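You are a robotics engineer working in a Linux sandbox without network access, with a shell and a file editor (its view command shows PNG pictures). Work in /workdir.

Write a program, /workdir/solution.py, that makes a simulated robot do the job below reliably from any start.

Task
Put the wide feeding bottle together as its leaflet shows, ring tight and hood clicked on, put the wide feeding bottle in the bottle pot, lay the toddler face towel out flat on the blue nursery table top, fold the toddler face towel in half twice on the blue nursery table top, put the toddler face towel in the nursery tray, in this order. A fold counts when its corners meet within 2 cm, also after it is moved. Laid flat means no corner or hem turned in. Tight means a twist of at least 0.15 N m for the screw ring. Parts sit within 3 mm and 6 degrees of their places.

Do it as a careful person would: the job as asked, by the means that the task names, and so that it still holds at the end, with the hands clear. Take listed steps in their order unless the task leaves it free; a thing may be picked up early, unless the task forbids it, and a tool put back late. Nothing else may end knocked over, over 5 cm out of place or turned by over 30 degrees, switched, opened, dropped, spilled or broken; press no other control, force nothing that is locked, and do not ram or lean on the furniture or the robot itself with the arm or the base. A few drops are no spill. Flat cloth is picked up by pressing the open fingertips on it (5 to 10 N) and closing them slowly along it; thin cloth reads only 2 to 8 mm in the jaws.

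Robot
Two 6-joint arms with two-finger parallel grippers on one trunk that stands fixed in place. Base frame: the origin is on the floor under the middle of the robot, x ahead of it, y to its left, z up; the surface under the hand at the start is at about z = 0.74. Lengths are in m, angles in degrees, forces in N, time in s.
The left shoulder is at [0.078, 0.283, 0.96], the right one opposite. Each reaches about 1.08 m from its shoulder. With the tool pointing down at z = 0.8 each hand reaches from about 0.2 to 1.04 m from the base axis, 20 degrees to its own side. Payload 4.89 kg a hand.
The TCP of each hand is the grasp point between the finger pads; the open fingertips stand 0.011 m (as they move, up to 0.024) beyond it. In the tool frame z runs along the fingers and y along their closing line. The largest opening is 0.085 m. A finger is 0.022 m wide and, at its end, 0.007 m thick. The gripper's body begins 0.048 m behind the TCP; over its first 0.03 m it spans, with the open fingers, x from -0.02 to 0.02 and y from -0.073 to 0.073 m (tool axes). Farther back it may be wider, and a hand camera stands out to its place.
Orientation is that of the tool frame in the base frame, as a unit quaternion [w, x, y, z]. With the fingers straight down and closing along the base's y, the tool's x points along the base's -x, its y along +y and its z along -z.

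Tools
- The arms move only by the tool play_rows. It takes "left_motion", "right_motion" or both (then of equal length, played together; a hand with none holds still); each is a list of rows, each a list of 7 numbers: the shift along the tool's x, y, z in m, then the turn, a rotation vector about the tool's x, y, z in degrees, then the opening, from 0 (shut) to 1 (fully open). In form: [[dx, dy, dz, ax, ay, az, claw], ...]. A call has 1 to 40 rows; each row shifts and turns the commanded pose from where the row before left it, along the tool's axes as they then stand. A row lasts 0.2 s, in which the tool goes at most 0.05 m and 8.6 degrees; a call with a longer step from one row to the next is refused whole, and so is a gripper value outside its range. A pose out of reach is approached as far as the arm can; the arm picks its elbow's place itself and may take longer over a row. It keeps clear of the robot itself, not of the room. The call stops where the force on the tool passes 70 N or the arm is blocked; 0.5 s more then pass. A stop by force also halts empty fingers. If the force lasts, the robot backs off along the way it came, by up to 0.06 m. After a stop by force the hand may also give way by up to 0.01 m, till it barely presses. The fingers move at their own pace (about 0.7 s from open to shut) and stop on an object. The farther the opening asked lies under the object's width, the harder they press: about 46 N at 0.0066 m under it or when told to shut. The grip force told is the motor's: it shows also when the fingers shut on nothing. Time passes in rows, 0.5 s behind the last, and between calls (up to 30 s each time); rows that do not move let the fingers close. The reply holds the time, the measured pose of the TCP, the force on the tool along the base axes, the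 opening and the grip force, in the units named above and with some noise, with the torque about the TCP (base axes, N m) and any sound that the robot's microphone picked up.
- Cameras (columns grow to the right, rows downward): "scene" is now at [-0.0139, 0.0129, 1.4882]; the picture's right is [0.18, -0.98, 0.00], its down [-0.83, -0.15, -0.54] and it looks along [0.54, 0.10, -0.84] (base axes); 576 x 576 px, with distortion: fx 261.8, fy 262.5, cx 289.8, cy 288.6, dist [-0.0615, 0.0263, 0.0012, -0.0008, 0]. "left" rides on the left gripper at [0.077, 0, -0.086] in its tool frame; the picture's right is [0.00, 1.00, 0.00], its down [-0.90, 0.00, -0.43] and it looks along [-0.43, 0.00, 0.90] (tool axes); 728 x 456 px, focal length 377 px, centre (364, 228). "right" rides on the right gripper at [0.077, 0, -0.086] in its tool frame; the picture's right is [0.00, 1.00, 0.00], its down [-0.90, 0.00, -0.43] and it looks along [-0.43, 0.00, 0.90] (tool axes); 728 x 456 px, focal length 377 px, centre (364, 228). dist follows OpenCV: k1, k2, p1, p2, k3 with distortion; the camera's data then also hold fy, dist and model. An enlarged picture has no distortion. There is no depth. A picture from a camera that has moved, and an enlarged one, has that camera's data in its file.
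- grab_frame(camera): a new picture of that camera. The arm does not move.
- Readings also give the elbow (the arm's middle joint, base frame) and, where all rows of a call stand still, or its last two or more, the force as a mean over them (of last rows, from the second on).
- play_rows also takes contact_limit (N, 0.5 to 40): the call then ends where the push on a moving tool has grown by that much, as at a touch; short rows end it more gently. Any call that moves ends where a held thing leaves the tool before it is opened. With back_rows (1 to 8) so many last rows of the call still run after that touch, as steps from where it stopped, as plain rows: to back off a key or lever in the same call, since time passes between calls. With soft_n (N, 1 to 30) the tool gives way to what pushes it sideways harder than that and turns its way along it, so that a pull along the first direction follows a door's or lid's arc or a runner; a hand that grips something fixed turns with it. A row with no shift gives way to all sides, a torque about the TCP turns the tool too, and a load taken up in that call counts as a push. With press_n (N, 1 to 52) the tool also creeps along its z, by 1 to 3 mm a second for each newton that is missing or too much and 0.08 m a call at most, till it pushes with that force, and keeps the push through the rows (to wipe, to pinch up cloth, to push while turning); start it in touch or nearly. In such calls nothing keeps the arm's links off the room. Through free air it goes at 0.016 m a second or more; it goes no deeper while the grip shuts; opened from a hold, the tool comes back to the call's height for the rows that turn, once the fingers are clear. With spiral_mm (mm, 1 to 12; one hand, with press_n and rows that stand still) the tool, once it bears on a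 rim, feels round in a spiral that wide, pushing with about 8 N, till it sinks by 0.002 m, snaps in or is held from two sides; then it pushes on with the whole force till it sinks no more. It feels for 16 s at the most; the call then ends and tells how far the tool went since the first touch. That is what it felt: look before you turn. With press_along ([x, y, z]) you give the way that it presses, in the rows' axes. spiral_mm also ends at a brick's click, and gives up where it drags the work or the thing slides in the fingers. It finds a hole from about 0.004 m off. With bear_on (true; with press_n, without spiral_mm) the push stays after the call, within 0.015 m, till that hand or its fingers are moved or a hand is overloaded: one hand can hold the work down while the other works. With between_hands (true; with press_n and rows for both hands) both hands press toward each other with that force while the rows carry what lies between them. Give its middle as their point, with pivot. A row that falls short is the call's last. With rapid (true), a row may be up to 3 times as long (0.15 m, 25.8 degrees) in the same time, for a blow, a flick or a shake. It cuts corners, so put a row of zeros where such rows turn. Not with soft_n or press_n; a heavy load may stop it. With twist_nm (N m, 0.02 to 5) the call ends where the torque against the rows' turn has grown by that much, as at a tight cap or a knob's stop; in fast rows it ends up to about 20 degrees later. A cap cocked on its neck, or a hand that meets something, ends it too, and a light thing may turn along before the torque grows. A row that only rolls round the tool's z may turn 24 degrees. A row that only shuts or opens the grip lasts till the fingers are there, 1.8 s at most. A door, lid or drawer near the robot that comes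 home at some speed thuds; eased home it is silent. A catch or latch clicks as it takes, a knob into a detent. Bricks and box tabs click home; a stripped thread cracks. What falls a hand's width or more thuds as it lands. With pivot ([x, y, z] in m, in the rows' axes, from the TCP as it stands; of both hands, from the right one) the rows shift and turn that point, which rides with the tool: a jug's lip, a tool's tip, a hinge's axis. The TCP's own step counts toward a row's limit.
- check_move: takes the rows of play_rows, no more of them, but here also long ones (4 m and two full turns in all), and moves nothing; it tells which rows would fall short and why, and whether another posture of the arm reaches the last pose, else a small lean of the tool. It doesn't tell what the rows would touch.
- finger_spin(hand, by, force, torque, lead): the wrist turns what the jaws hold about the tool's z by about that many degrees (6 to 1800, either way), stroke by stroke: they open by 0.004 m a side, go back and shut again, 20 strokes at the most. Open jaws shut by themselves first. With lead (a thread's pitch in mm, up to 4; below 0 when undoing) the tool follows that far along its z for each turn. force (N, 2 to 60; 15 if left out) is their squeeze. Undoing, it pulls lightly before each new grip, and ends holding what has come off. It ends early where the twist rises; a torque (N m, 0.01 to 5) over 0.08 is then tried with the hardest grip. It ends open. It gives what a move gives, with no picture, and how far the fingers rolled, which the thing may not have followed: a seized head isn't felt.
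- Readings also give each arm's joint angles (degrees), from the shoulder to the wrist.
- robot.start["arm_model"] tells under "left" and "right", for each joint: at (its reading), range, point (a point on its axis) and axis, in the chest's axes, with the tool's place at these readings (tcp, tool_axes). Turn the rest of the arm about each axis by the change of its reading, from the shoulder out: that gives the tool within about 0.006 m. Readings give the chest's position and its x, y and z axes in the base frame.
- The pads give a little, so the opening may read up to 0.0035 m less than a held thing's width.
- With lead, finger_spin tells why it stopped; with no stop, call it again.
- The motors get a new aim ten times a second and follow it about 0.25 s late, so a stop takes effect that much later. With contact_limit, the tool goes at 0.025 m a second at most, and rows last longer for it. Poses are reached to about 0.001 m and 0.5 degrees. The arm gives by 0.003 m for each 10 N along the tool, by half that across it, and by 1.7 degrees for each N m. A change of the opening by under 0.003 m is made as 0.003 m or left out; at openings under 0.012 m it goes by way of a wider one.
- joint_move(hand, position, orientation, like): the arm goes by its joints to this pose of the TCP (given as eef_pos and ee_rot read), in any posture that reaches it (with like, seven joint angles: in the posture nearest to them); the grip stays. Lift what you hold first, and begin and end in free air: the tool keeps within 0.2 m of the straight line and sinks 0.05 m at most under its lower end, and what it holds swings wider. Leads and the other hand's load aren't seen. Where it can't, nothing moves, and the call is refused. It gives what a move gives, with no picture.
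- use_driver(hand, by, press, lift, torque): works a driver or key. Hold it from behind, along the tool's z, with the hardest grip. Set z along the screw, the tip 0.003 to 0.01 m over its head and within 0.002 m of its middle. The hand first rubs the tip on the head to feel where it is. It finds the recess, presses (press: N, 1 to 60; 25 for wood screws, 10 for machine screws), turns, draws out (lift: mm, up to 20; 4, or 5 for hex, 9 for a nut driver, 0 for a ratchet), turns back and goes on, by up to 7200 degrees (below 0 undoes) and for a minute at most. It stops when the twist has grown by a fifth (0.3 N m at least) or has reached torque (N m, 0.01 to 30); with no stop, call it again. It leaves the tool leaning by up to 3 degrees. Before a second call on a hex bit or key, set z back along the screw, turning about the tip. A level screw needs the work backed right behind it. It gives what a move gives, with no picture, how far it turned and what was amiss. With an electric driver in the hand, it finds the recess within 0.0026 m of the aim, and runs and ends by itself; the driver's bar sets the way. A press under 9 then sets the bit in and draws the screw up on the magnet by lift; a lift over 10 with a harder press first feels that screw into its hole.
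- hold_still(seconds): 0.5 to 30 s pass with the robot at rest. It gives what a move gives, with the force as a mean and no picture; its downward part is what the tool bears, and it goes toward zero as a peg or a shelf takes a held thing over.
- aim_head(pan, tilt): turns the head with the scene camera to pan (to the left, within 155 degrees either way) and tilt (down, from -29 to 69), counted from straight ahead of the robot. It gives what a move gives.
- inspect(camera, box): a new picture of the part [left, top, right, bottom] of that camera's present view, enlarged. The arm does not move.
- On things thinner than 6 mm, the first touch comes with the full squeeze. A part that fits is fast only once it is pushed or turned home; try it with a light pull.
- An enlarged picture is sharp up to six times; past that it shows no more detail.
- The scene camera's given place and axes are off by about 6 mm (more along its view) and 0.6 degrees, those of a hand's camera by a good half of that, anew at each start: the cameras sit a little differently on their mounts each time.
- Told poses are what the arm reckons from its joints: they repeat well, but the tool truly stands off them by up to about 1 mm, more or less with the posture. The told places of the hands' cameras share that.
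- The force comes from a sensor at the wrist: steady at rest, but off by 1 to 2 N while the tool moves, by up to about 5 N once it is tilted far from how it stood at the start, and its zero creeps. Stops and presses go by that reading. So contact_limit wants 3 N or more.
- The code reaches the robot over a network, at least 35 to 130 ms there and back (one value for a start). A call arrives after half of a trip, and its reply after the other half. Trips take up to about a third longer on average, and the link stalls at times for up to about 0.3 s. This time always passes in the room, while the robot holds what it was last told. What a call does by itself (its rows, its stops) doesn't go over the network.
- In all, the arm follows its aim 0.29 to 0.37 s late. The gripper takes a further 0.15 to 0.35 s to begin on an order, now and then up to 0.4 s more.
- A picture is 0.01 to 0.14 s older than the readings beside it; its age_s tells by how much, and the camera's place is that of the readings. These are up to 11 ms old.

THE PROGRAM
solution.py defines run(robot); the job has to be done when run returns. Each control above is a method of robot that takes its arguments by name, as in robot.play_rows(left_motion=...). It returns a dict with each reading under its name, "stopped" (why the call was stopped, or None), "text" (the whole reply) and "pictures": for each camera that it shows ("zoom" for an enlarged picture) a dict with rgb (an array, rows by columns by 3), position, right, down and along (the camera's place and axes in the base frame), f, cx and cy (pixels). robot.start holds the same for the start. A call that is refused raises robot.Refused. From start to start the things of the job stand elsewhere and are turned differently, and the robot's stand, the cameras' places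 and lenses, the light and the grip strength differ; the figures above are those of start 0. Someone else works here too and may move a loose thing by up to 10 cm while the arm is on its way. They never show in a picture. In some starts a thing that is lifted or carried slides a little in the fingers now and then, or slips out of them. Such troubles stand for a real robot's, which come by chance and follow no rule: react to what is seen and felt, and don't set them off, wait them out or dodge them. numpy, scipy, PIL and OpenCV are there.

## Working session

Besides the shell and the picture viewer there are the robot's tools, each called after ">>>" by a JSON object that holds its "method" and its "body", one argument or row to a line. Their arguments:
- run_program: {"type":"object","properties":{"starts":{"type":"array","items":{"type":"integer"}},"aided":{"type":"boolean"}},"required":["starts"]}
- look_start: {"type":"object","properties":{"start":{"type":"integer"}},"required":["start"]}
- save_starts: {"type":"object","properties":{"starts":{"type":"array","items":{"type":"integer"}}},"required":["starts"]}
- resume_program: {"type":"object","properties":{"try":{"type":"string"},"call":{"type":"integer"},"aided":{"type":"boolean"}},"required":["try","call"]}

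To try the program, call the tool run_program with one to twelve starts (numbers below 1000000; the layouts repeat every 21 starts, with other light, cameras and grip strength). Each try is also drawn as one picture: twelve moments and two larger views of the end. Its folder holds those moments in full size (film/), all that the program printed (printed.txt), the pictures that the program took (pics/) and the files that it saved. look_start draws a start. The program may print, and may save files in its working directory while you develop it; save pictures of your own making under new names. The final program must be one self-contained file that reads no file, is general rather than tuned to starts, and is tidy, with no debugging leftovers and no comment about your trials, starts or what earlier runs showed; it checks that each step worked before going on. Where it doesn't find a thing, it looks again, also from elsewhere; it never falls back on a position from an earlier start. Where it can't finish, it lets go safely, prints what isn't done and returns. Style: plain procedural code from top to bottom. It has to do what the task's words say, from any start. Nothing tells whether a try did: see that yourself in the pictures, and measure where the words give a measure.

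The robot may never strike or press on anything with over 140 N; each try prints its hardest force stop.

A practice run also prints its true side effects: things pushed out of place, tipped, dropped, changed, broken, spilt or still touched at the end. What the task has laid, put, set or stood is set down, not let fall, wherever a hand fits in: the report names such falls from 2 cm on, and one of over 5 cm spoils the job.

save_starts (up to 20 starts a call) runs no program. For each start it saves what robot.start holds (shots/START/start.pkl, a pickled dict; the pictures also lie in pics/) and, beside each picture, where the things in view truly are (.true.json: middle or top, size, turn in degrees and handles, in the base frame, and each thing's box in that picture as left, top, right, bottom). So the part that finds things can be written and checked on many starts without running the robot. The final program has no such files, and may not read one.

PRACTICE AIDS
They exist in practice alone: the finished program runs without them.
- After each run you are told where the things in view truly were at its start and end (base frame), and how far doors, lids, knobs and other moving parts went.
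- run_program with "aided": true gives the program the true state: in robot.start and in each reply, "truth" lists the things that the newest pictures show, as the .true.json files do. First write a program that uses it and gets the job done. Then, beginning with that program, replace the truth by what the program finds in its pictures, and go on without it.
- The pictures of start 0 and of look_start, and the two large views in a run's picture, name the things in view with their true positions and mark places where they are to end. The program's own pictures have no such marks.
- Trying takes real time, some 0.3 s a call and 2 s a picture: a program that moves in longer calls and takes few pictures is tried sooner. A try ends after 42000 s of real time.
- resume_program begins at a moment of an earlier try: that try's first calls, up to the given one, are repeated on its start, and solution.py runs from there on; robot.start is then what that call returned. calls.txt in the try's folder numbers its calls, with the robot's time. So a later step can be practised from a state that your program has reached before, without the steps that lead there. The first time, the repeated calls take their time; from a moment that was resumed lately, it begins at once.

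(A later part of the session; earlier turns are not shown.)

```bash
cd /workdir; cat dev/s1_head.py dev/s2_vision.py
```

```text
"""Assembles the feeding bottle and stands it in its pot, then spreads the towel, folds it twice and trays it."""
from itertools import product

import cv2
import numpy as np
from scipy.ndimage import gaussian_filter1d, minimum_filter1d
from scipy.spatial.transform import Rotation

TABLE = 0.74
TABLE_DEPTH = 0.73
TABLE_THICK = 0.036
HANDS = ('left', 'right')
SIDE = {'left': 1, 'right': -1}
SHOULDER = {'left': np.array([0.02, 0.29]), 'right': np.array([0.02, -0.29])}
ARM_BASE = {'left': np.array([0.06, 0.42]), 'right': np.array([0.06, -0.42])}
FULLY_OPEN = 0.085
FINGERS_DOWN = np.diag([-1.0, 1.0, -1.0])
TRAVEL = 0.925
AHEAD = np.array([0.65, 0.0])

# Hues as (log red/green, log blue/green), counted from the hue of the table top.
HUES = {'table': (0, 0), 'white': (0.21, -0.17), 'beige': (0.27, -0.32), 'yellow': (0.40, -0.78),
        'green': (-0.38, -0.50), 'blue': (-0.33, 0.31), 'pink': (0.75, 0.10), 'purple': (0.42, 0.42)}
# How much each hue speaks for a thing.
LOOKS = {'bottle': {'beige': 1, 'white': 0.7}, 'sleeve': {'green': 1}, 'vent': {'blue': 1}, 'teat': {'yellow': 1},
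         'ring': {'pink': 1}, 'hood': {'white': 1}, 'pot': {'purple': 1}, 'tray': {'white': 1, 'beige': 1},
         'basket': {'green': 1, 'yellow': 1}, 'leaflet': {'white': 1, 'beige': 1, 'green': 1, 'pink': 1}}
# Round things by their profile of (height, radius); oblong things by half length, half width and height.
ROUND = {
    'bottle': [(0, 0.028), (0.011, 0.028), (0.078, 0.025), (0.105, 0.018)],
    'sleeve': [(0, 0.0285), (0.032, 0.029)],
    'vent': [(0, 0.0135), (0.013, 0.018), (0.016, 0.018), (0.021, 0.009)],
    'teat': [(0, 0.016), (0.003, 0.017), (0.036, 0.005), (0.040, 0.003)],
    'ring': [(0, 0.0245), (0.010, 0.025), (0.022, 0.0225)],
    'hood': [(0, 0.024), (0.022, 0.025), (0.052, 0.0125)],
    'pot': [(0, 0.036), (0.060, 0.040)],
}
OBLONG = {'leaflet': (0.0, 0.210, 0.265), 'tray': (0.110, 0.105, 0.035), 'basket': (0.125, 0.110, 0.045)}
LEAFLET_LEAN = 0.5

# For each part, in the leaflet's order: the height of the grasp point over its foot, the gap to come with, the gap
# that centres it, what the jaws read when they hold it, and the height of its foot on the standing bottle.
PARTS = {
    'bottle': {'hold': 0.110, 'wide': 0.074, 'snug': 0.033, 'reads': (0.031, 0.041)},
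    'sleeve': {'hold': 0.024, 'wide': 0.078, 'snug': 0.054, 'reads': (0.015, 0.046), 'seat': 0.011},
    'vent': {'hold': 0.032, 'wide': 0.056, 'snug': 0.033, 'reads': (0.031, 0.039), 'seat': 0.0925},
    'teat': {'hold': 0.034, 'wide': 0.050, 'snug': 0.020, 'reads': (0.008, 0.026), 'seat': 0.110},
    'ring': {'hold': 0.022, 'wide': 0.070, 'snug': 0.046, 'reads': (0.044, 0.053), 'seat': 0.100},
    'hood': {'hold': 0.034, 'wide': 0.070, 'snug': 0.046, 'reads': (0.044, 0.053), 'seat': 0.107},
}
SLIDE = 0.03            # how far a part may have slid down in the jaws
PITCH = 0.003
THREAD = 750            # how far the ring turns from the start of its thread until it is tight

TOWEL = (0.265, 0.332)
CLOTH = TABLE + 0.003   # the top of one layer
HANG = 1.17             # the height at which two hands hold the towel clear of the table
HIGH = 1.43             # the height at which one hand holds it while the other takes its lowest tip
HANDS_APART = 0.142
PINCH_GAP = 0.065
INSET = 0.018           # how far from the side hem a corner is pinched
FLAP = 0.045            # how much of the hem is gathered in the jaws
LANDS = 0.03            # how far beyond the hand that hem comes to lie when it is let go
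PUSHED_OUT = 0.026      # how far the second fold pushes its inner layer out beyond the outer one
MEET = 0.02             # how close the corners of a fold have to lie
LIMITS = MEET + np.array([-0.001, -0.001, -0.001, 0, 0, 0.002, 0.005, 0.03])    # what passes, attempt by attempt
PATIENCE = 3000         # the time after which the towel is not spread again

READING = {}    # the newest readings
AIM = {}        # for each hand, what it was last told: x, y, z, yaw, tilt, lean and the gap of the jaws
PLACE = {}      # for each thing that stands on the table: x, y and yaw
SCENE = {}      # the head camera's last picture and its offset, and the extent of the table top
HELD = {}       # for each hand that holds a part: its name and the height of the grasp point over its foot
MOUNTED = []    # the parts that are on the bottle


class GiveUp(Exception):
    """A step could not be done."""


# ---------------------------------------------------------------- pictures

def unit(vector):
    return np.asarray(vector, float) / max(np.linalg.norm(vector), 1e-9)


def heading(degrees):
    angle = np.radians(degrees)
    return np.stack([np.cos(angle), np.sin(angle)], -1)


def turned(points, degrees):
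    cos, sin = heading(degrees)
    return np.asarray(points) @ np.array([[cos, sin], [-sin, cos]])


def grid(centre, half, cell):
    steps = np.arange(-half, half + cell / 2, cell)
    return np.stack(np.meshgrid(centre[0] + steps, centre[1] + steps, indexing='ij'), -1)


def pixels(picture, xy, z):
    """Where the points xy at the height z lie in the picture."""
    xy = np.asarray(xy, float)
    ray = np.concatenate([xy, np.broadcast_to(z, xy.shape[:-1] + (1,))], -1) - picture['position']
    depth = np.maximum(ray @ picture['along'], 1e-3)
    x, y = ray @ picture['right'] / depth, ray @ picture['down'] / depth
    if 'dist' in picture:
        k1, k2, p1, p2 = picture['dist'][:4]
        r = x * x + y * y
        gain = 1 + k1 * r + k2 * r * r
        x, y = x * gain + 2 * p1 * x * y + p2 * (r + 2 * x * x), y * gain + p1 * (r + 2 * y * y) + 2 * p2 * x * y
    return np.stack([picture['cx'] + picture['f'] * x, picture['cy'] + picture.get('fy', picture['f']) * y], -1)


def smoothed(picture):
    return cv2.GaussianBlur(picture['rgb'].astype(np.float32), (0, 0), 0.8)


def towel_coloured(rgb):
    red, green, blue = np.moveaxis(rgb, -1, 0)
    mask = (red - blue > 0.3 * (red + blue) + 3) & (red > 0.95 * green) & (green > 0.55 * red)
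    return cv2.morphologyEx(mask.astype(np.uint8), cv2.MORPH_OPEN, np.ones((3, 3), np.uint8))


def plan_view(picture, centre, half, cell, z=TABLE):
    """The picture laid out on a level plane (rows along x, columns along y), each cell named by its hue."""
    at = pixels(picture, grid(centre, half, cell), z).astype(np.float32)
    rgb = cv2.remap(smoothed(picture), at[..., 0], at[..., 1], cv2.INTER_LINEAR)
    logs = np.log(rgb + 2)
    hue = logs[..., ::2] - logs[..., 1:2]
    green = rgb[..., 1]
    seen = green > 0
    if not seen.any():
        raise GiveUp('a camera shows nothing of the table')
    blueness = hue[..., 1] - hue[..., 0]
    lit = seen & (green >= 0.5 * np.percentile(green[seen], 70))
    table = lit & (np.abs(blueness - np.percentile(blueness[lit], 88, method='nearest')) < 0.13)
    hue -= np.median(hue[table], 0)
    light = logs[..., 1] - np.median(logs[table, 1])
    label = np.argmin([np.square(hue - np.float32(own)).sum(-1) for own in HUES.values()], 0)
    label[~seen | (np.isin(label, (1, 2)) & (light < -0.65))] = -1
    return {'label': label, 'light': light, 'cloth': towel_coloured(rgb), 'corner': np.asarray(centre[:2]) - half,
            'cell': cell, 'eye': picture['position']}


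def mask_of(view, weights):
    return np.float32([weights.get(hue, 0) for hue in HUES] + [0])[view['label']]


def sample(view, image, xy):
    """The values of an image that has the cells of the view, at the points xy."""
    cells = np.round((np.asarray(xy) - view['corner']) / view['cell']).astype(int)
    return image[np.clip(cells[..., 0], 0, image.shape[0] - 1), np.clip(cells[..., 1], 0, image.shape[1] - 1)]


def outline_model(name):
    """Outward normals round a thing and, for each, the points (x, y, height) that may make its outline there."""
    if name in ROUND:
        normals = heading(np.arange(0, 360, 12))
        return normals, np.array([[[*normal * radius, height] for height, radius in ROUND[name]]
                                  for normal in normals])
    length, width, height = OBLONG[name]
    if name == 'leaflet':
        edge = [((-1, 0), [(0, y, 0)]) for y in np.linspace(-0.95, 0.95, 16) * width]
        edge += [((0, side), [(LEAFLET_LEAN * z, side * width, z)]) for side in (-1, 1)
                 for z in (0.01, 0.02, 0.03, 0.04, 0.05)]
    else:
        rim = [((side, 0), (side * length, part * width)) for side in (-1, 1) for part in np.linspace(-0.8, 0.8, 7)]
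        rim += [((0, side), (part * length, side * width)) for side in (-1, 1) for part in np.linspace(-0.8, 0.8, 7)]
        edge = [(normal, [(*xy, height), (*(np.array(xy) - 0.005 * np.array(normal)), 0)]) for normal, xy in rim]
    return np.array([normal for normal, _ in edge], float), np.array([points for _, points in edge])


def outline_fit(view, name, spots, yaws=(0,), lift=0.0, blur=0.002):
    """The spot and yaw at which the thing's outline best parts its own hues from the rest, and how well (0 to 1)."""
    own = cv2.GaussianBlur(mask_of(view, LOOKS[name]), (0, 0), 0.7 * blur / view['cell'])
    normals, points = outline_model(name)
    eye = view['eye']
    stretch = ((eye[2] - TABLE) / (eye[2] - TABLE - lift - points[..., 2]))[..., None]
    best = (-1.0, spots[0], 0)
    for yaw in yaws:
        out = turned(normals, yaw)
        shadow = eye[:2] + (spots[:, None, None] + turned(points[..., :2], yaw) - eye[:2]) * stretch
        outermost = np.argmax((shadow * out[:, None]).sum(-1), -1)
        edge = np.take_along_axis(shadow, outermost[..., None, None], 2)[:, :, 0]
        score = (sample(view, own, edge - blur * out) - sample(view, own, edge + blur * out)).mean(1)
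        score += 0.25 * (sample(view, own, edge - 2.5 * blur * out) - sample(view, own, edge + 2.5 * blur * out)).mean(1)
        if score.max() / 1.1 > best[0]:
            best = (score.max() / 1.1, spots[score.argmax()], yaw)
    return best


def find_in(view, name, spots, yaws=(0,), lift=0.0, step=0.004, blur=0.002):
    """Looks for a thing at the given spots, which lie a step apart; gives how well it fits, its place and its yaw."""
    if len(spots) == 0:
        return 0.0, np.zeros(2), 0
    _, xy, yaw = outline_fit(view, name, spots, yaws, lift, max(step, blur))
    yaws = yaw + np.arange(-6, 7, 1.5) if len(yaws) > 1 else yaws
    return outline_fit(view, name, grid(xy, 1.5 * step, step / 6).reshape(-1, 2), yaws, lift, blur)


def gap_to(name, xy):
    """How far the points xy lie outside the footprint of a thing; behind the leaflet's foot counts as inside."""
    offset = turned(np.asarray(xy) - PLACE[name][:2], -PLACE[name][2])
    if name in ROUND:
        return np.linalg.norm(offset, axis=-1) - max(radius for _, radius in ROUND[name])
    beyond = np.abs(offset) - OBLONG[name][:2]
    if name == 'leaflet':
        beyond[..., 0] = -offset[..., 0]
    return np.linalg.norm(np.maximum(beyond, 0), axis=-1) + np.minimum(beyond.max(-1), 0)


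def height_of(name):
    name = 'bottle' if name == 'pot' and 'bottle' in MOUNTED else name
    return max(height for height, _ in ROUND[name]) if name in ROUND else OBLONG[name][2]


def inside_table(xy):
    """How far the points xy lie inside the front and back edges of the table top."""
    depth = (np.asarray(xy) - SCENE['edge'][:2]) @ heading(SCENE['edge'][2])
    return np.minimum(depth, TABLE_DEPTH - depth)


def trace_table(view):
    """Finds the table's front edge from the line where its front face parts from what lies before it."""
    top = cv2.blur(mask_of(view, {'table': 1}), (3, 3))
    starts = np.stack(np.broadcast_arrays(np.arange(0.1, 0.6, 0.002), 0.0), -1)[:, None]
    best = (0.25, None)
    for yaw in np.arange(-15, 16):
        line = starts + np.linspace(-0.3, 0.3, 40)[:, None] * heading(yaw + 90)
        score = np.mean([sample(view, top, line + (step, 0)) - sample(view, top, line - (step, 0))
                         for step in (0.003, 0.008, 0.02)], (0, 2))
        if score.max() > best[0]:
            best = (score.max(), np.r_[starts[score.argmax(), 0], yaw])
    if best[1] is None:
        raise GiveUp('the table top is not in view')
    SCENE['edge'] = best[1]
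    SCENE['edge'][0] += (best[1][0] - view['eye'][0]) * TABLE_THICK / (view['eye'][2] - TABLE)


def find_anywhere(view, name):
    """Looks for a thing wherever it could stand: near its hues, on the table and not inside a larger thing."""
    half = view['cell'] * (len(view['label']) - 1) / 2
    step = 0.005 if name in ROUND else 0.012
    spots = grid(view['corner'] + half, half, step).reshape(-1, 2)
    size = round((0.07 if name in ROUND else 0.3) / view['cell'])
    for weights, least in ((LOOKS[name], 0.02 if name in ROUND else 0.15), ({'table': 1}, 0.1)):
        spots = spots[sample(view, cv2.blur(mask_of(view, weights), (size, size)), spots) > least]
    spots = spots[inside_table(spots) > 0.012]
    for other in [*OBLONG, 'bottle'][:4 if name == 'hood' else 3]:
        if other != name and other in PLACE:
            spots = spots[gap_to(other, spots) > 0.012]
    if name in ROUND:
        return find_in(view, name, spots, step=step, blur=1.5 * view['cell'])
    yaws = np.arange(-24, 25, 6) if name == 'leaflet' else np.arange(-90, 90, 9)
    return find_in(view, name, spots, yaws, step=step, blur=0.004)


def find_near(view, name, xy, within=0.012, lift=0.0):
    return find_in(view, name, grid(xy, within, 0.003).reshape(-1, 2), lift=lift, step=0.003, blur=0.0015)[:2]
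```

```bash
cd /workdir; cat dev/s3_move.py dev/s9_run.py dev/dbg.py dev/x5.py dev/x6.py dev/b.sh
```

```text
# ---------------------------------------------------------------- moving

def tool_axes(pose):
    return Rotation.from_euler('ZYX', pose[3:6], degrees=True).as_matrix() @ FINGERS_DOWN


def tcp(hand):
    return np.array(READING[hand + '_eef_pos'], float)


def jaws(hand):
    return READING[hand + '_opening']


def measured_pose(hand, like):
    """The pose that the hand reads, with the whole turns of the yaw and the gap taken from a like pose."""
    axes = Rotation.from_quat(np.roll(READING[hand + '_ee_rot'], -1)).as_matrix()
    yaw, tilt, lean = Rotation.from_matrix(axes @ FINGERS_DOWN).as_euler('ZYX', degrees=True)
    return np.array([*tcp(hand), like[3] + (yaw - like[3] + 180) % 360 - 180, tilt, lean, like[6]])


def reach(hand, xy):
    return np.linalg.norm(np.asarray(xy)[..., :2] - ARM_BASE[hand], axis=-1)


def to(xy=None, z=None, yaw=None, gap=None, tilt=0.0, lean=0.0, step=0.048, turn=8.2):
    """The end of one leg of a hand's way; what is left out stays as it is. Step and turn are the most for a row."""
    x, y, tilt, lean = (None,) * 4 if xy is None else (xy[0], xy[1], tilt, lean)
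    return {'pose': np.array([x, y, z, yaw, tilt, lean, gap], float), 'step': step, 'turn': turn}


def ways_for(legs):
    """The poses, row by row, of the hands that the legs name; within a leg the hands keep time with each other."""
    ways = {hand: [AIM[hand]] for hand in HANDS if any(hand in leg for leg in legs)}
    for leg in legs:
        changes, count = {}, 1
        for hand, way in ways.items():
            end = leg.get(hand, to())
            change = changes[hand] = np.nan_to_num(end['pose'] - way[-1])
            count = max(count, np.linalg.norm(change[:3]) / end['step'], np.abs(change[3:6]).sum() / end['turn'])
        count = int(np.ceil(count - 1e-6))
        for hand, way in ways.items():
            start = way[-1]
            way += [start + changes[hand] * np.r_[[row / count] * 6, 1] for row in range(1, count + 1)]
    return ways


def row_between(before, after):
    axes = tool_axes(before)
    shift = axes.T @ (after[:3] - before[:3])
    turn = Rotation.from_matrix(axes.T @ tool_axes(after)).as_rotvec(degrees=True)
    if abs(turn[2]) > 8.5 and np.linalg.norm(shift) < 3e-4:
        shift[:2] = turn[:2] = 0
    return np.round([*shift, *turn, np.clip(after[6] / FULLY_OPEN, 0, 1)], 7).tolist()


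def keep_track(hand, way, stopped, press):
    """Works out where the commanded pose stands after a call, since the next rows count from there."""
    way = np.array(way)
    if stopped:
        fine = np.stack([np.interp(np.arange(0, len(way) - 0.99, 0.02), range(len(way)), part) for part in way.T], 1)
        misses = np.linalg.norm(fine[:, :3] - tcp(hand), axis=1)
        misses += np.abs((fine[:, 3] - measured_pose(hand, way[0])[3] + 180) % 360 - 180) * 0.001
        AIM[hand] = fine[misses.argmin()]
        AIM[hand][6] = way[max(1, int(np.ceil(misses.argmin() * 0.02)))][6]
    else:
        AIM[hand] = way[-1]
    now = measured_pose(hand, AIM[hand])
    astray = np.linalg.norm(now[:3] - AIM[hand][:3]) > 0.0025 or np.abs(now[3:6] - AIM[hand][3:6]).max() > 1.2
    moved = np.ptp(way[:, :3], axis=0).max() > 0
    if press:
        AIM[hand][2] = now[2] - 0.00044 * press
    elif stopped and ('measured' in stopped or astray):
        AIM[hand] = now
    elif moved and astray and np.linalg.norm(READING[hand + '_contact_force']) < 4:
        AIM[hand] = now


def play(robot, legs, **options):
    """Plays legs, each a dict of ends by hand. Gives the reason if the robot stopped early."""
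    ways = ways_for(legs)
    for first in range(0, len(next(iter(ways.values()))) - 1, 40):
        pieces = {hand: way[first:first + 41] for hand, way in ways.items()}
        rows = {hand + '_motion': [row_between(*pair) for pair in zip(piece, piece[1:])]
                for hand, piece in pieces.items()}
        READING.update(robot.play_rows(**rows, **options))
        if READING['stopped']:
            break
    for hand, piece in pieces.items():
        keep_track(hand, piece, READING['stopped'], options.get('press_n'))
    return READING['stopped']


def go(robot, hand, *ends, **options):
    return play(robot, [{hand: end} for end in ends], **options)


def line_up(robot, hand, xy, z=None):
    """Takes out what the hand's reading is still off from a place."""
    for _ in range(2):
        off = np.r_[xy, tcp(hand)[2] if z is None else z] - tcp(hand)
        if np.linalg.norm(off) > 0.0008:
            go(robot, hand, to(AIM[hand][:2] + off[:2], AIM[hand][2] + off[2]), to())


def rest_of(hand):
    return to((0.45, 0.52 * SIDE[hand]), 1.06, 0, step=0.1, turn=18)


def park(robot, hands=HANDS):
    """Takes empty hands up and aside, out of the other's way and of the head camera's view."""
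    hands = [hand for hand in hands if np.linalg.norm(AIM[hand][:3] - rest_of(hand)['pose'][:3]) > 0.02]
    low = {hand: to(z=TRAVEL) for hand in hands if AIM[hand][2] < TRAVEL - 0.005}
    if low:
        play(robot, [low])
    if hands:
        play(robot, [{hand: rest_of(hand) for hand in hands}], rapid=True)


def travel(robot, hand, xy, yaw, gap=None, z=TRAVEL):
    """Brings a hand over a place, high enough to clear everything on the table."""
    park(robot, [other for other in HANDS if other != hand])
    rise = [to(z=z)] if AIM[hand][2] < z - 0.005 else []
    if hand in HELD:
        return go(robot, hand, *rise, to(xy, z, yaw), to())
    return go(robot, hand, *rise, to(), to(xy, z, yaw, gap, step=0.09, turn=20), to(), rapid=True)


# ---------------------------------------------------------------- looking

def camera_shift(picture, hand):
    """How far a hand's camera sits off its given place, in the tool's axes, by where it shows the open finger pads."""
    edges = [((0.008, 0, 0.0105), (-0.008, 0, 0.0105), (0, -1, 0)), ((-0.011, 0, 0.005), (-0.011, 0, -0.018), (0, -1, 0)),
             ((0.011, 0.002, 0.009), (0.011, 0.006, 0.009), (0, 0, 1)), ((0.011, 0.007, 0.007), (0.011, 0.007, 0.002), (0, 1, 0))]
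    rims = np.array([[np.linspace(first, last, 8) + (0, jaws(hand) / 2, 0) + way * np.array(out)
                      for first, last, out in edges] for way in (0.0007, -0.0007)]).reshape(2, -1, 3)
    axes = tool_axes(AIM[hand])
    rims = tcp(hand) + np.concatenate([rims, rims * (1, -1, 1)], 1) @ axes.T
    light = cv2.GaussianBlur(np.log(picture['rgb'].max(2) + np.float32(8)), (0, 0), 1.0)
    best = np.zeros(3)
    for step, count in ((0.001, 10), (0.00025, 5)):
        shifts = best + step * (np.indices((2 * count + 1,) * 3).reshape(3, -1).T - count)
        points = rims - (shifts @ axes.T)[:, None, None]
        at = np.round(pixels(picture, points[..., :2], points[..., 2:])).astype(int)
        outside, inside = np.moveaxis(light[at[..., 1].clip(0, len(light) - 1), at[..., 0]], 1, 0)
        best = shifts[np.minimum(outside - inside, 0.6).sum(1).argmax()]
    return best


def hand_picture(robot, hand):
    picture = robot.grab_frame(camera=hand)['pictures'][hand]
    return dict(picture, position=picture['position'] + tool_axes(AIM[hand]) @ SCENE[hand])


def hand_view(robot, hand, centre=None, half=0.22, z=TABLE):
    return plan_view(hand_picture(robot, hand), tcp(hand)[:2] if centre is None else centre, half, 0.001, z)


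def corrected(picture):
    return dict(picture, position=picture['position'] + np.r_[SCENE['offset'], 0])


def enlarged(robot, centre, half):
    """The head camera's enlarged picture of a square on the table."""
    picture = corrected(SCENE['picture'])
    at = pixels(picture, grid(centre, half, 2 * half).reshape(-1, 2), TABLE)
    side = min(np.ptp(at, axis=0).max(), len(picture['rgb']) - 2)
    low = np.clip((at.min(0) + at.max(0) - side) / 2, 0, len(picture['rgb']) - 1 - side)
    box = [int(value) for value in (*low, *(low + side))]
    return corrected(robot.inspect(camera='scene', box=box)['pictures']['zoom'])


def loose_things():
    return [name for name in ROUND if name not in MOUNTED and name not in [held[0] for held in HELD.values()]]


def survey(robot):
    """Finds the table and the things on it with the head camera, and gives its view."""
    park(robot)
    SCENE['picture'] = robot.grab_frame(camera='scene')['pictures']['scene']
    view = plan_view(corrected(SCENE['picture']), AHEAD, 0.8, 0.002)
    if 'edge' not in SCENE:
        trace_table(view)
    for name in OBLONG:
        if name not in PLACE or outline_fit(view, name, PLACE[name][None, :2], PLACE[name][2:], blur=0.006)[0] < 0.3:
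            fit, xy, yaw = find_anywhere(view, name)
            if fit > 0.35:
                PLACE[name] = np.r_[xy, yaw]
    between = [PLACE[name][:2] for name in ('tray', 'basket') if name in PLACE]
    middle = SCENE['middle'] = np.mean(between, 0) - (0.04, 0) if len(between) == 2 else AHEAD
    close = view if 'bottle' in MOUNTED else plan_view(enlarged(robot, middle - (0, 0.04), 0.36), middle, 0.5, 0.0015)
    for name in loose_things():
        fit, xy, _ = find_anywhere(close, name)
        if fit < 0.5 and close is not view:
            fit, xy, _ = max((fit, xy, 0), find_anywhere(view, name), key=lambda found: found[0])
        if fit > 0.4:
            PLACE[name] = np.r_[xy, 0]
    return view


def glance(robot, hand, wanted):
    """Brings the places of the loose things that a hand's camera sees up to date; tells if the wanted one is there."""
    view = hand_view(robot, hand)
    seen = {}
    for name in loose_things():
        least = 0.35 if name == 'pot' and 'bottle' in MOUNTED else 0.55
        fit, xy = find_near(view, name, PLACE[name][:2], 0.033) if name in PLACE else (0, None)
        if fit < least:
            fit, xy, _ = find_anywhere(view, name)
            fit -= 0.1
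        if fit >= least:
            seen[name] = xy
    shifts = [xy - PLACE[name][:2] for name, xy in seen.items() if name in PLACE]
    shifts = [shift for shift in shifts if np.linalg.norm(shift) < 0.04]
    if shifts and not SCENE['offset'].any():
        SCENE['offset'] = np.median(shifts, 0) + 1e-9
        for place in [SCENE['edge'], SCENE['middle'], *PLACE.values()]:
            place[:2] += SCENE['offset']
    PLACE.update({name: np.r_[xy, 0] for name, xy in seen.items()})
    return wanted in seen


def search(robot, name):
    """Looks for a thing with the head camera, and then from above with each hand."""
    PLACE.pop(name, None)
    if not HELD:
        survey(robot)
    back = PLACE['leaflet'][0] - 0.12 if 'leaflet' in PLACE else 0.55
    for x, y in ((back, 0.0), (back - 0.22, 0.0), (back - 0.05, 0.25), (back - 0.22, 0.25), (back - 0.22, -0.28),
                 (back, -0.28)):
        if name in PLACE:
            return
        hand = min(HELD or HANDS, key=lambda one: reach(one, (x, y)))
        if reach(hand, (x, y)) < 0.84:
            travel(robot, hand, (x, y), 0, FULLY_OPEN, 0.99)
            glance(robot, hand, name)
    if name not in PLACE:
        raise GiveUp(f'the {name} is not to be seen')




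# ---------------------------------------------------------------- the job

def begin(robot):
    READING.update(robot.start)
    for hand in HANDS:
        AIM[hand] = measured_pose(hand, [0, 0, 0, 0, 0, 0, FULLY_OPEN])
        SCENE[hand] = camera_shift(robot.start['pictures'][hand], hand)
    SCENE['offset'] = np.zeros(2)
    survey(robot)


def let_go_safely(robot):
    """Lowers whatever the hands hold till it rests, and opens them."""
    for hand in HANDS:
        if AIM[hand][6] < 0.001:
            low = TABLE + (HELD[hand][1] - 0.005 if hand in HELD else 0.04)
            go(robot, hand, to(AIM[hand][:2]), to(z=low, step=0.005), contact_limit=4)
            release(robot, hand, FULLY_OPEN)


def run(robot):
    to_do = ['putting the bottle together', 'standing it in the pot', 'spreading, folding and traying the towel']
    try:
        begin(robot)
        assemble_bottle(robot)
        del to_do[0]
        way = put_in_pot(robot)
        to_do = to_do[1:] + ['sliding the pot back'] * bool(way)
        spread = do_towel(robot)
        del to_do[0]
        if spread > MEET + 0.001:
            print(f'Not done well: the corners of the folded towel lie {100 * spread:.1f} cm apart.')
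        if way:
            return_pot(robot, way)
    except (GiveUp, robot.Refused) as trouble:
        print(f'Stopped: {trouble}. Not done: {"; ".join(to_do)}.')
        let_go_safely(robot)
    park(robot)


# ================= development harness =================
import pickle as _pk, time as _tm, sys as _sys, traceback as _tb
from PIL import Image as _Im
_T0=_tm.time(); CAP=9000
def log(*a):
    with open('log.txt','a') as f: f.write(' '.join(str(x) for x in a)+'\n')
def _where():
    f=_sys._getframe(2); out=[]
    while f:
        n=f.f_code.co_name
        if n not in ('go','play','run','call','_run','hand_picture','<module>','assemble_bottle','wrapped') and f.f_code.co_filename==_where.__code__.co_filename: out.append(f'{n}:{f.f_lineno}' if len(out)<1 else n)
        f=f.f_back
    return '<'.join(out[:3])
def _r(v,k=1000): return ','.join(f'{x*k:.1f}'.rstrip('0').rstrip('.') for x in np.ravel(v))
_SHORT={'wide feeding bottle':'bottle','grip sleeve':'sleeve','air vent':'vent','amber teat':'teat','screw ring':'ring','teat hood':'hood','bottle pot':'pot'}
TRUTH={}
class _Spy:
    def __init__(s,robot): s.r=robot; s.start=robot.start; s.Refused=robot.Refused; s.n=0; s.old={}
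    def __getattr__(s,name):
        def call(**k):
            if _tm.time()-_T0>CAP: raise RuntimeError('wall cap')
            w=_where(); r=getattr(s.r,name)(**k); s.n+=1
            if r.get('pictures') and name in ('grab_frame','inspect'):
                p=next(iter(r['pictures'].values())); f=f"{s.n:03d}_{k['camera'][0]}_"+'_'.join(x.split(':')[0] for x in w.split('<')[1:])
                _Im.fromarray(p['rgb']).save(f+'.jpg',quality=92); _pk.dump((p,r.get('truth'),{'AIM':dict(AIM),'PLACE':dict(PLACE),'offset':SCENE.get('offset'),'edge':SCENE.get('edge'),'shift':{h:SCENE.get(h) for h in HANDS},'R':{a:b for a,b in READING.items() if a!='pictures'}}),open(f+'.pkl','wb'))
                new=[]
                for t in r.get('truth') or []:
                    if 'centre' in t: TRUTH[t['name']]=t
                    if t['name'] in _SHORT and 'centre' in t:
                        v=np.r_[t['centre'],t['tilt']/1000]; o=s.old.get(t['name'])
                        if o is None or np.abs(v-o).max()>0.0011: new.append(f"{_SHORT[t['name']]}({_r(v)})"); s.old[t['name']]=v
                    if 'own_corners' in t:
                        v=np.array(t['own_corners']); o=s.old.get('towel')
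                        if o is None or np.abs(v-o).max()>0.0011: new.append('towel '+' '.join(f'({_r(c)})' for c in v)+f" open {t['lies_open']}"); s.old['towel']=v
                log(f'#{s.n} PIC {f}',*new)
            elif 'time' in r:
                hs=[h for h in HANDS if k.get(h+'_motion')] or list(HANDS); o={a:b for a,b in k.items() if 'motion' not in a and a!='rapid'}
                ex=[l[:70] for l in r['text'].split('\n') if l.startswith('heard')]
                st=(r['stopped'] or '').split(';')[0].replace('stopped in ','').replace('the force on the tool changed by as much as was asked','touch')
                log(f"#{s.n} {r['time']:.0f}s {w}",*[f"{h[0].upper()}({_r(r[h+'_eef_pos'])}) o{r[h+'_opening']*1000:.1f} F({_r(r[h+'_contact_force'],1)})"+(f" T({_r(r[h+'_wrist_torque'],100)})" if o else '') for h in hs],o or '',st,*ex)
            return r
        return call
def _trace(name,fmt):
    inner=globals()[name]
    def wrapped(*a,**k):
        r=inner(*a,**k); t=fmt(r,*a,**k)
        if t: log('   ',name,t)
        return r
    globals()[name]=wrapped
_trace('find_near',lambda r,v,n,xy,*a,**k: f'{n} {r[0]:.2f} d({_r(r[1]-xy)})' if _sys._getframe(2).f_code.co_name!='glance' else '')
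_trace('glance',lambda r,ro,h,w: f'{w} {r} '+' '.join(f'{n}({_r(p[:2].round(3))})' for n,p in PLACE.items() if n in ROUND))
_trace('survey',lambda r,ro: ' '.join(f'{n}({_r(p[:2].round(3))})' for n,p in PLACE.items()))
_trace('look_at_towel',lambda r,*a: f'area {r[1]:.4f} '+' '.join(f"({_r(c['tip'].round(3))}|{c['angle']:.0f})" for c in corners_of(r[0])))
_trace('corner_below',lambda r,ro,h,e,*a: 'none' if not r else f"d({_r(r['tip']-e)}) {r['angle']:.0f}")
_trace('outermost',lambda r,c,w: f"({_r(r)}) way({_r(w,100)})")
_trace('lowest_tip',lambda r,*a: 'none' if r is None else f"({_r(r.round(3))})")
_trace('fold_gauge',lambda r,ro,h,w,i: 'none' if r is None else f"{h[0]} ({_r(r[0].round(3))}) front {1000*(r[0]-tcp(h)[:2])@w:.0f} d {1000*((r[0]-tcp(h)[:2])@w+r[1]):.0f} side {1000*(r[0]-tcp(h)[:2])@-heading(AIM[h][3]):.0f}")
_trace('stacked_corners',lambda r,ro,h,p,w,n: f'{h[0]} at({_r(p.round(3))}) '+' '.join(f'({_r(c.round(3))})' for c in r))
for _n in('fold_lengthwise','fold_across','put_in_tray'): _trace(_n,lambda r,*a: f"=> {None if r is None else _r(np.round(r,3))}")
_trace('draw_taut',lambda r,*a: f'{r:.3f}')
_trace('change_hands',lambda r,ro,h,t,l: f'length {l:.3f}')
_trace('towel_place',lambda r: f'at ({_r(r[0].round(3))}) yaw {r[1]} run {r[2]*1000:.0f}' if _sys._getframe(2).f_code.co_name=='draw_out' else '')
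_trace('box_of',lambda r,o: f"{_r(np.linalg.norm(r[[2,1]]-r[0],axis=1))} fill {cv2.contourArea(o.astype(np.float32))/np.linalg.norm(r[[2,1]]-r[0],axis=1).prod():.2f}")
for _n in('way_aside','take_diagonal','pinch_corners'): _trace(_n,lambda r,*a: f'=> {bool(r)}')
def shot(robot,hands=(),box=[190,150,450,410]):
    robot.inspect(camera='scene',box=box)
    for h in hands: hand_view(robot,h)
def _stages():
    global pinch,let_go,draw_taut,has_cloth
    p0,l0,d0=pinch,let_go,draw_taut
    def pinch(robot,grips,*a,**k):
        r=p0(robot,grips,*a,**k)
        if _sys._getframe(1).f_code.co_name not in('pinch_middle',): shot(robot)
        return r
    def let_go(robot,hands,*a,**k):
        if _sys._getframe(1).f_code.co_name in('fold_lengthwise','lay_folded','fold_across'): shot(robot)
        return l0(robot,hands,*a,**k)
    global take_lowest_tip
    t0=take_lowest_tip
    def take_lowest_tip(robot,h,t,m):
        r=t0(robot,h,t,m)
        if not r: shot(robot,box=[170,0,430,260])
        return r
    def draw_taut(robot,*a):
        r=d0(robot,*a)
        if _sys._getframe(1).f_code.co_name=='lay_flat': shot(robot,box=[150,40,450,340])
        return r
_run=run
def run(robot):
    try: (globals().get('experiment') or _run)(_Spy(robot))
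    except Exception: log(_tb.format_exc()); print(_tb.format_exc()[-300:])
    log('END wall',round(_tm.time()-_T0))
def experiment(robot):
    _stages()
    begin(robot); way=None
    try:
        assemble_bottle(robot); way=put_in_pot(robot); log('BOTTLE DONE')
    except GiveUp as e:
        log('GIVEUP',e); print('GIVEUP',e); let_go_safely(robot)
    try:
        do_towel(robot); log('TOWEL DONE')
    except GiveUp as e:
        log('GIVEUP',e); print('GIVEUP',e); let_go_safely(robot)
    if way: return_pot(robot,way)
    park(robot); shot(robot)
def clear_parts(robot):
    tray=PLACE['tray'][:2]
    names={v:k for k,v in _SHORT.items()}
    for i,n in enumerate(['sleeve','vent','teat','ring','hood']):
        fast=dict(step=0.045 if n=='teat' else 0.13,turn=20)
        t=TRUTH.get(names[n]); c=np.array(t['centre'][:2]) if t else PLACE[n][:2]
        h='right' if reach('right',c)<0.86 else 'left'
        park(robot,[o for o in HANDS if o!=h]); z=TABLE+PARTS[n]['hold']; yaw=grip_yaws(h,n)[0]
        d=np.array([SCENE['edge'][0]+0.17+0.065*i,tray[1]-0.21 if h=='right' else PLACE['basket'][1]+0.22])
        go(robot,h,to(c,0.91,yaw,PARTS[n]['wide'],**fast),to(),to(z=z,step=0.05),to(),to(gap=0),to(z=0.92,step=0.6*fast['step']),to(d,0.92,0,**fast),to(),to(z=z+0.004,step=0.06),to(),to(gap=0.08),to(z=0.91,step=0.08),rapid=True)
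        MOUNTED.append(n); PLACE.pop(n,None)
    try:
        h=close_on(robot,'bottle',False)[0]
        if h=='left':
            set_down(robot,h); close_on(robot,'bottle',False)
        ROUND['bottle']+=[(0.159,0.0125)]
        return put_in_pot(robot)
    except GiveUp as e:
        log('GIVEUP',e); MOUNTED.append('bottle'); PLACE.pop('bottle',None)
CYCLES=2; CAP=4800
def experiment(robot):
    _stages()
    begin(robot)
    clear_parts(robot); log('CLEARED')
    try:
        for cycle in range(CYCLES):
            tips=spread_towel(robot,cycle>0); log('FLAT')
            if fold_lengthwise(robot,tips) and fold_across(robot) and put_in_tray(robot): log('TOWEL DONE')
            if _tm.time()-_T0>CAP-1800: break
    except GiveUp as e:
        log('GIVEUP',e); print('GIVEUP',e); let_go_safely(robot)
    park(robot); shot(robot)
#!/bin/bash
cd /workdir; dev/mk.sh dev/s1_head.py dev/s2_vision.py dev/s3_move.py dev/s4_bottle.py dev/s5a_cloth.py dev/s5b_towel.py dev/s5c_fold.py dev/s9_run.py "$@"
```

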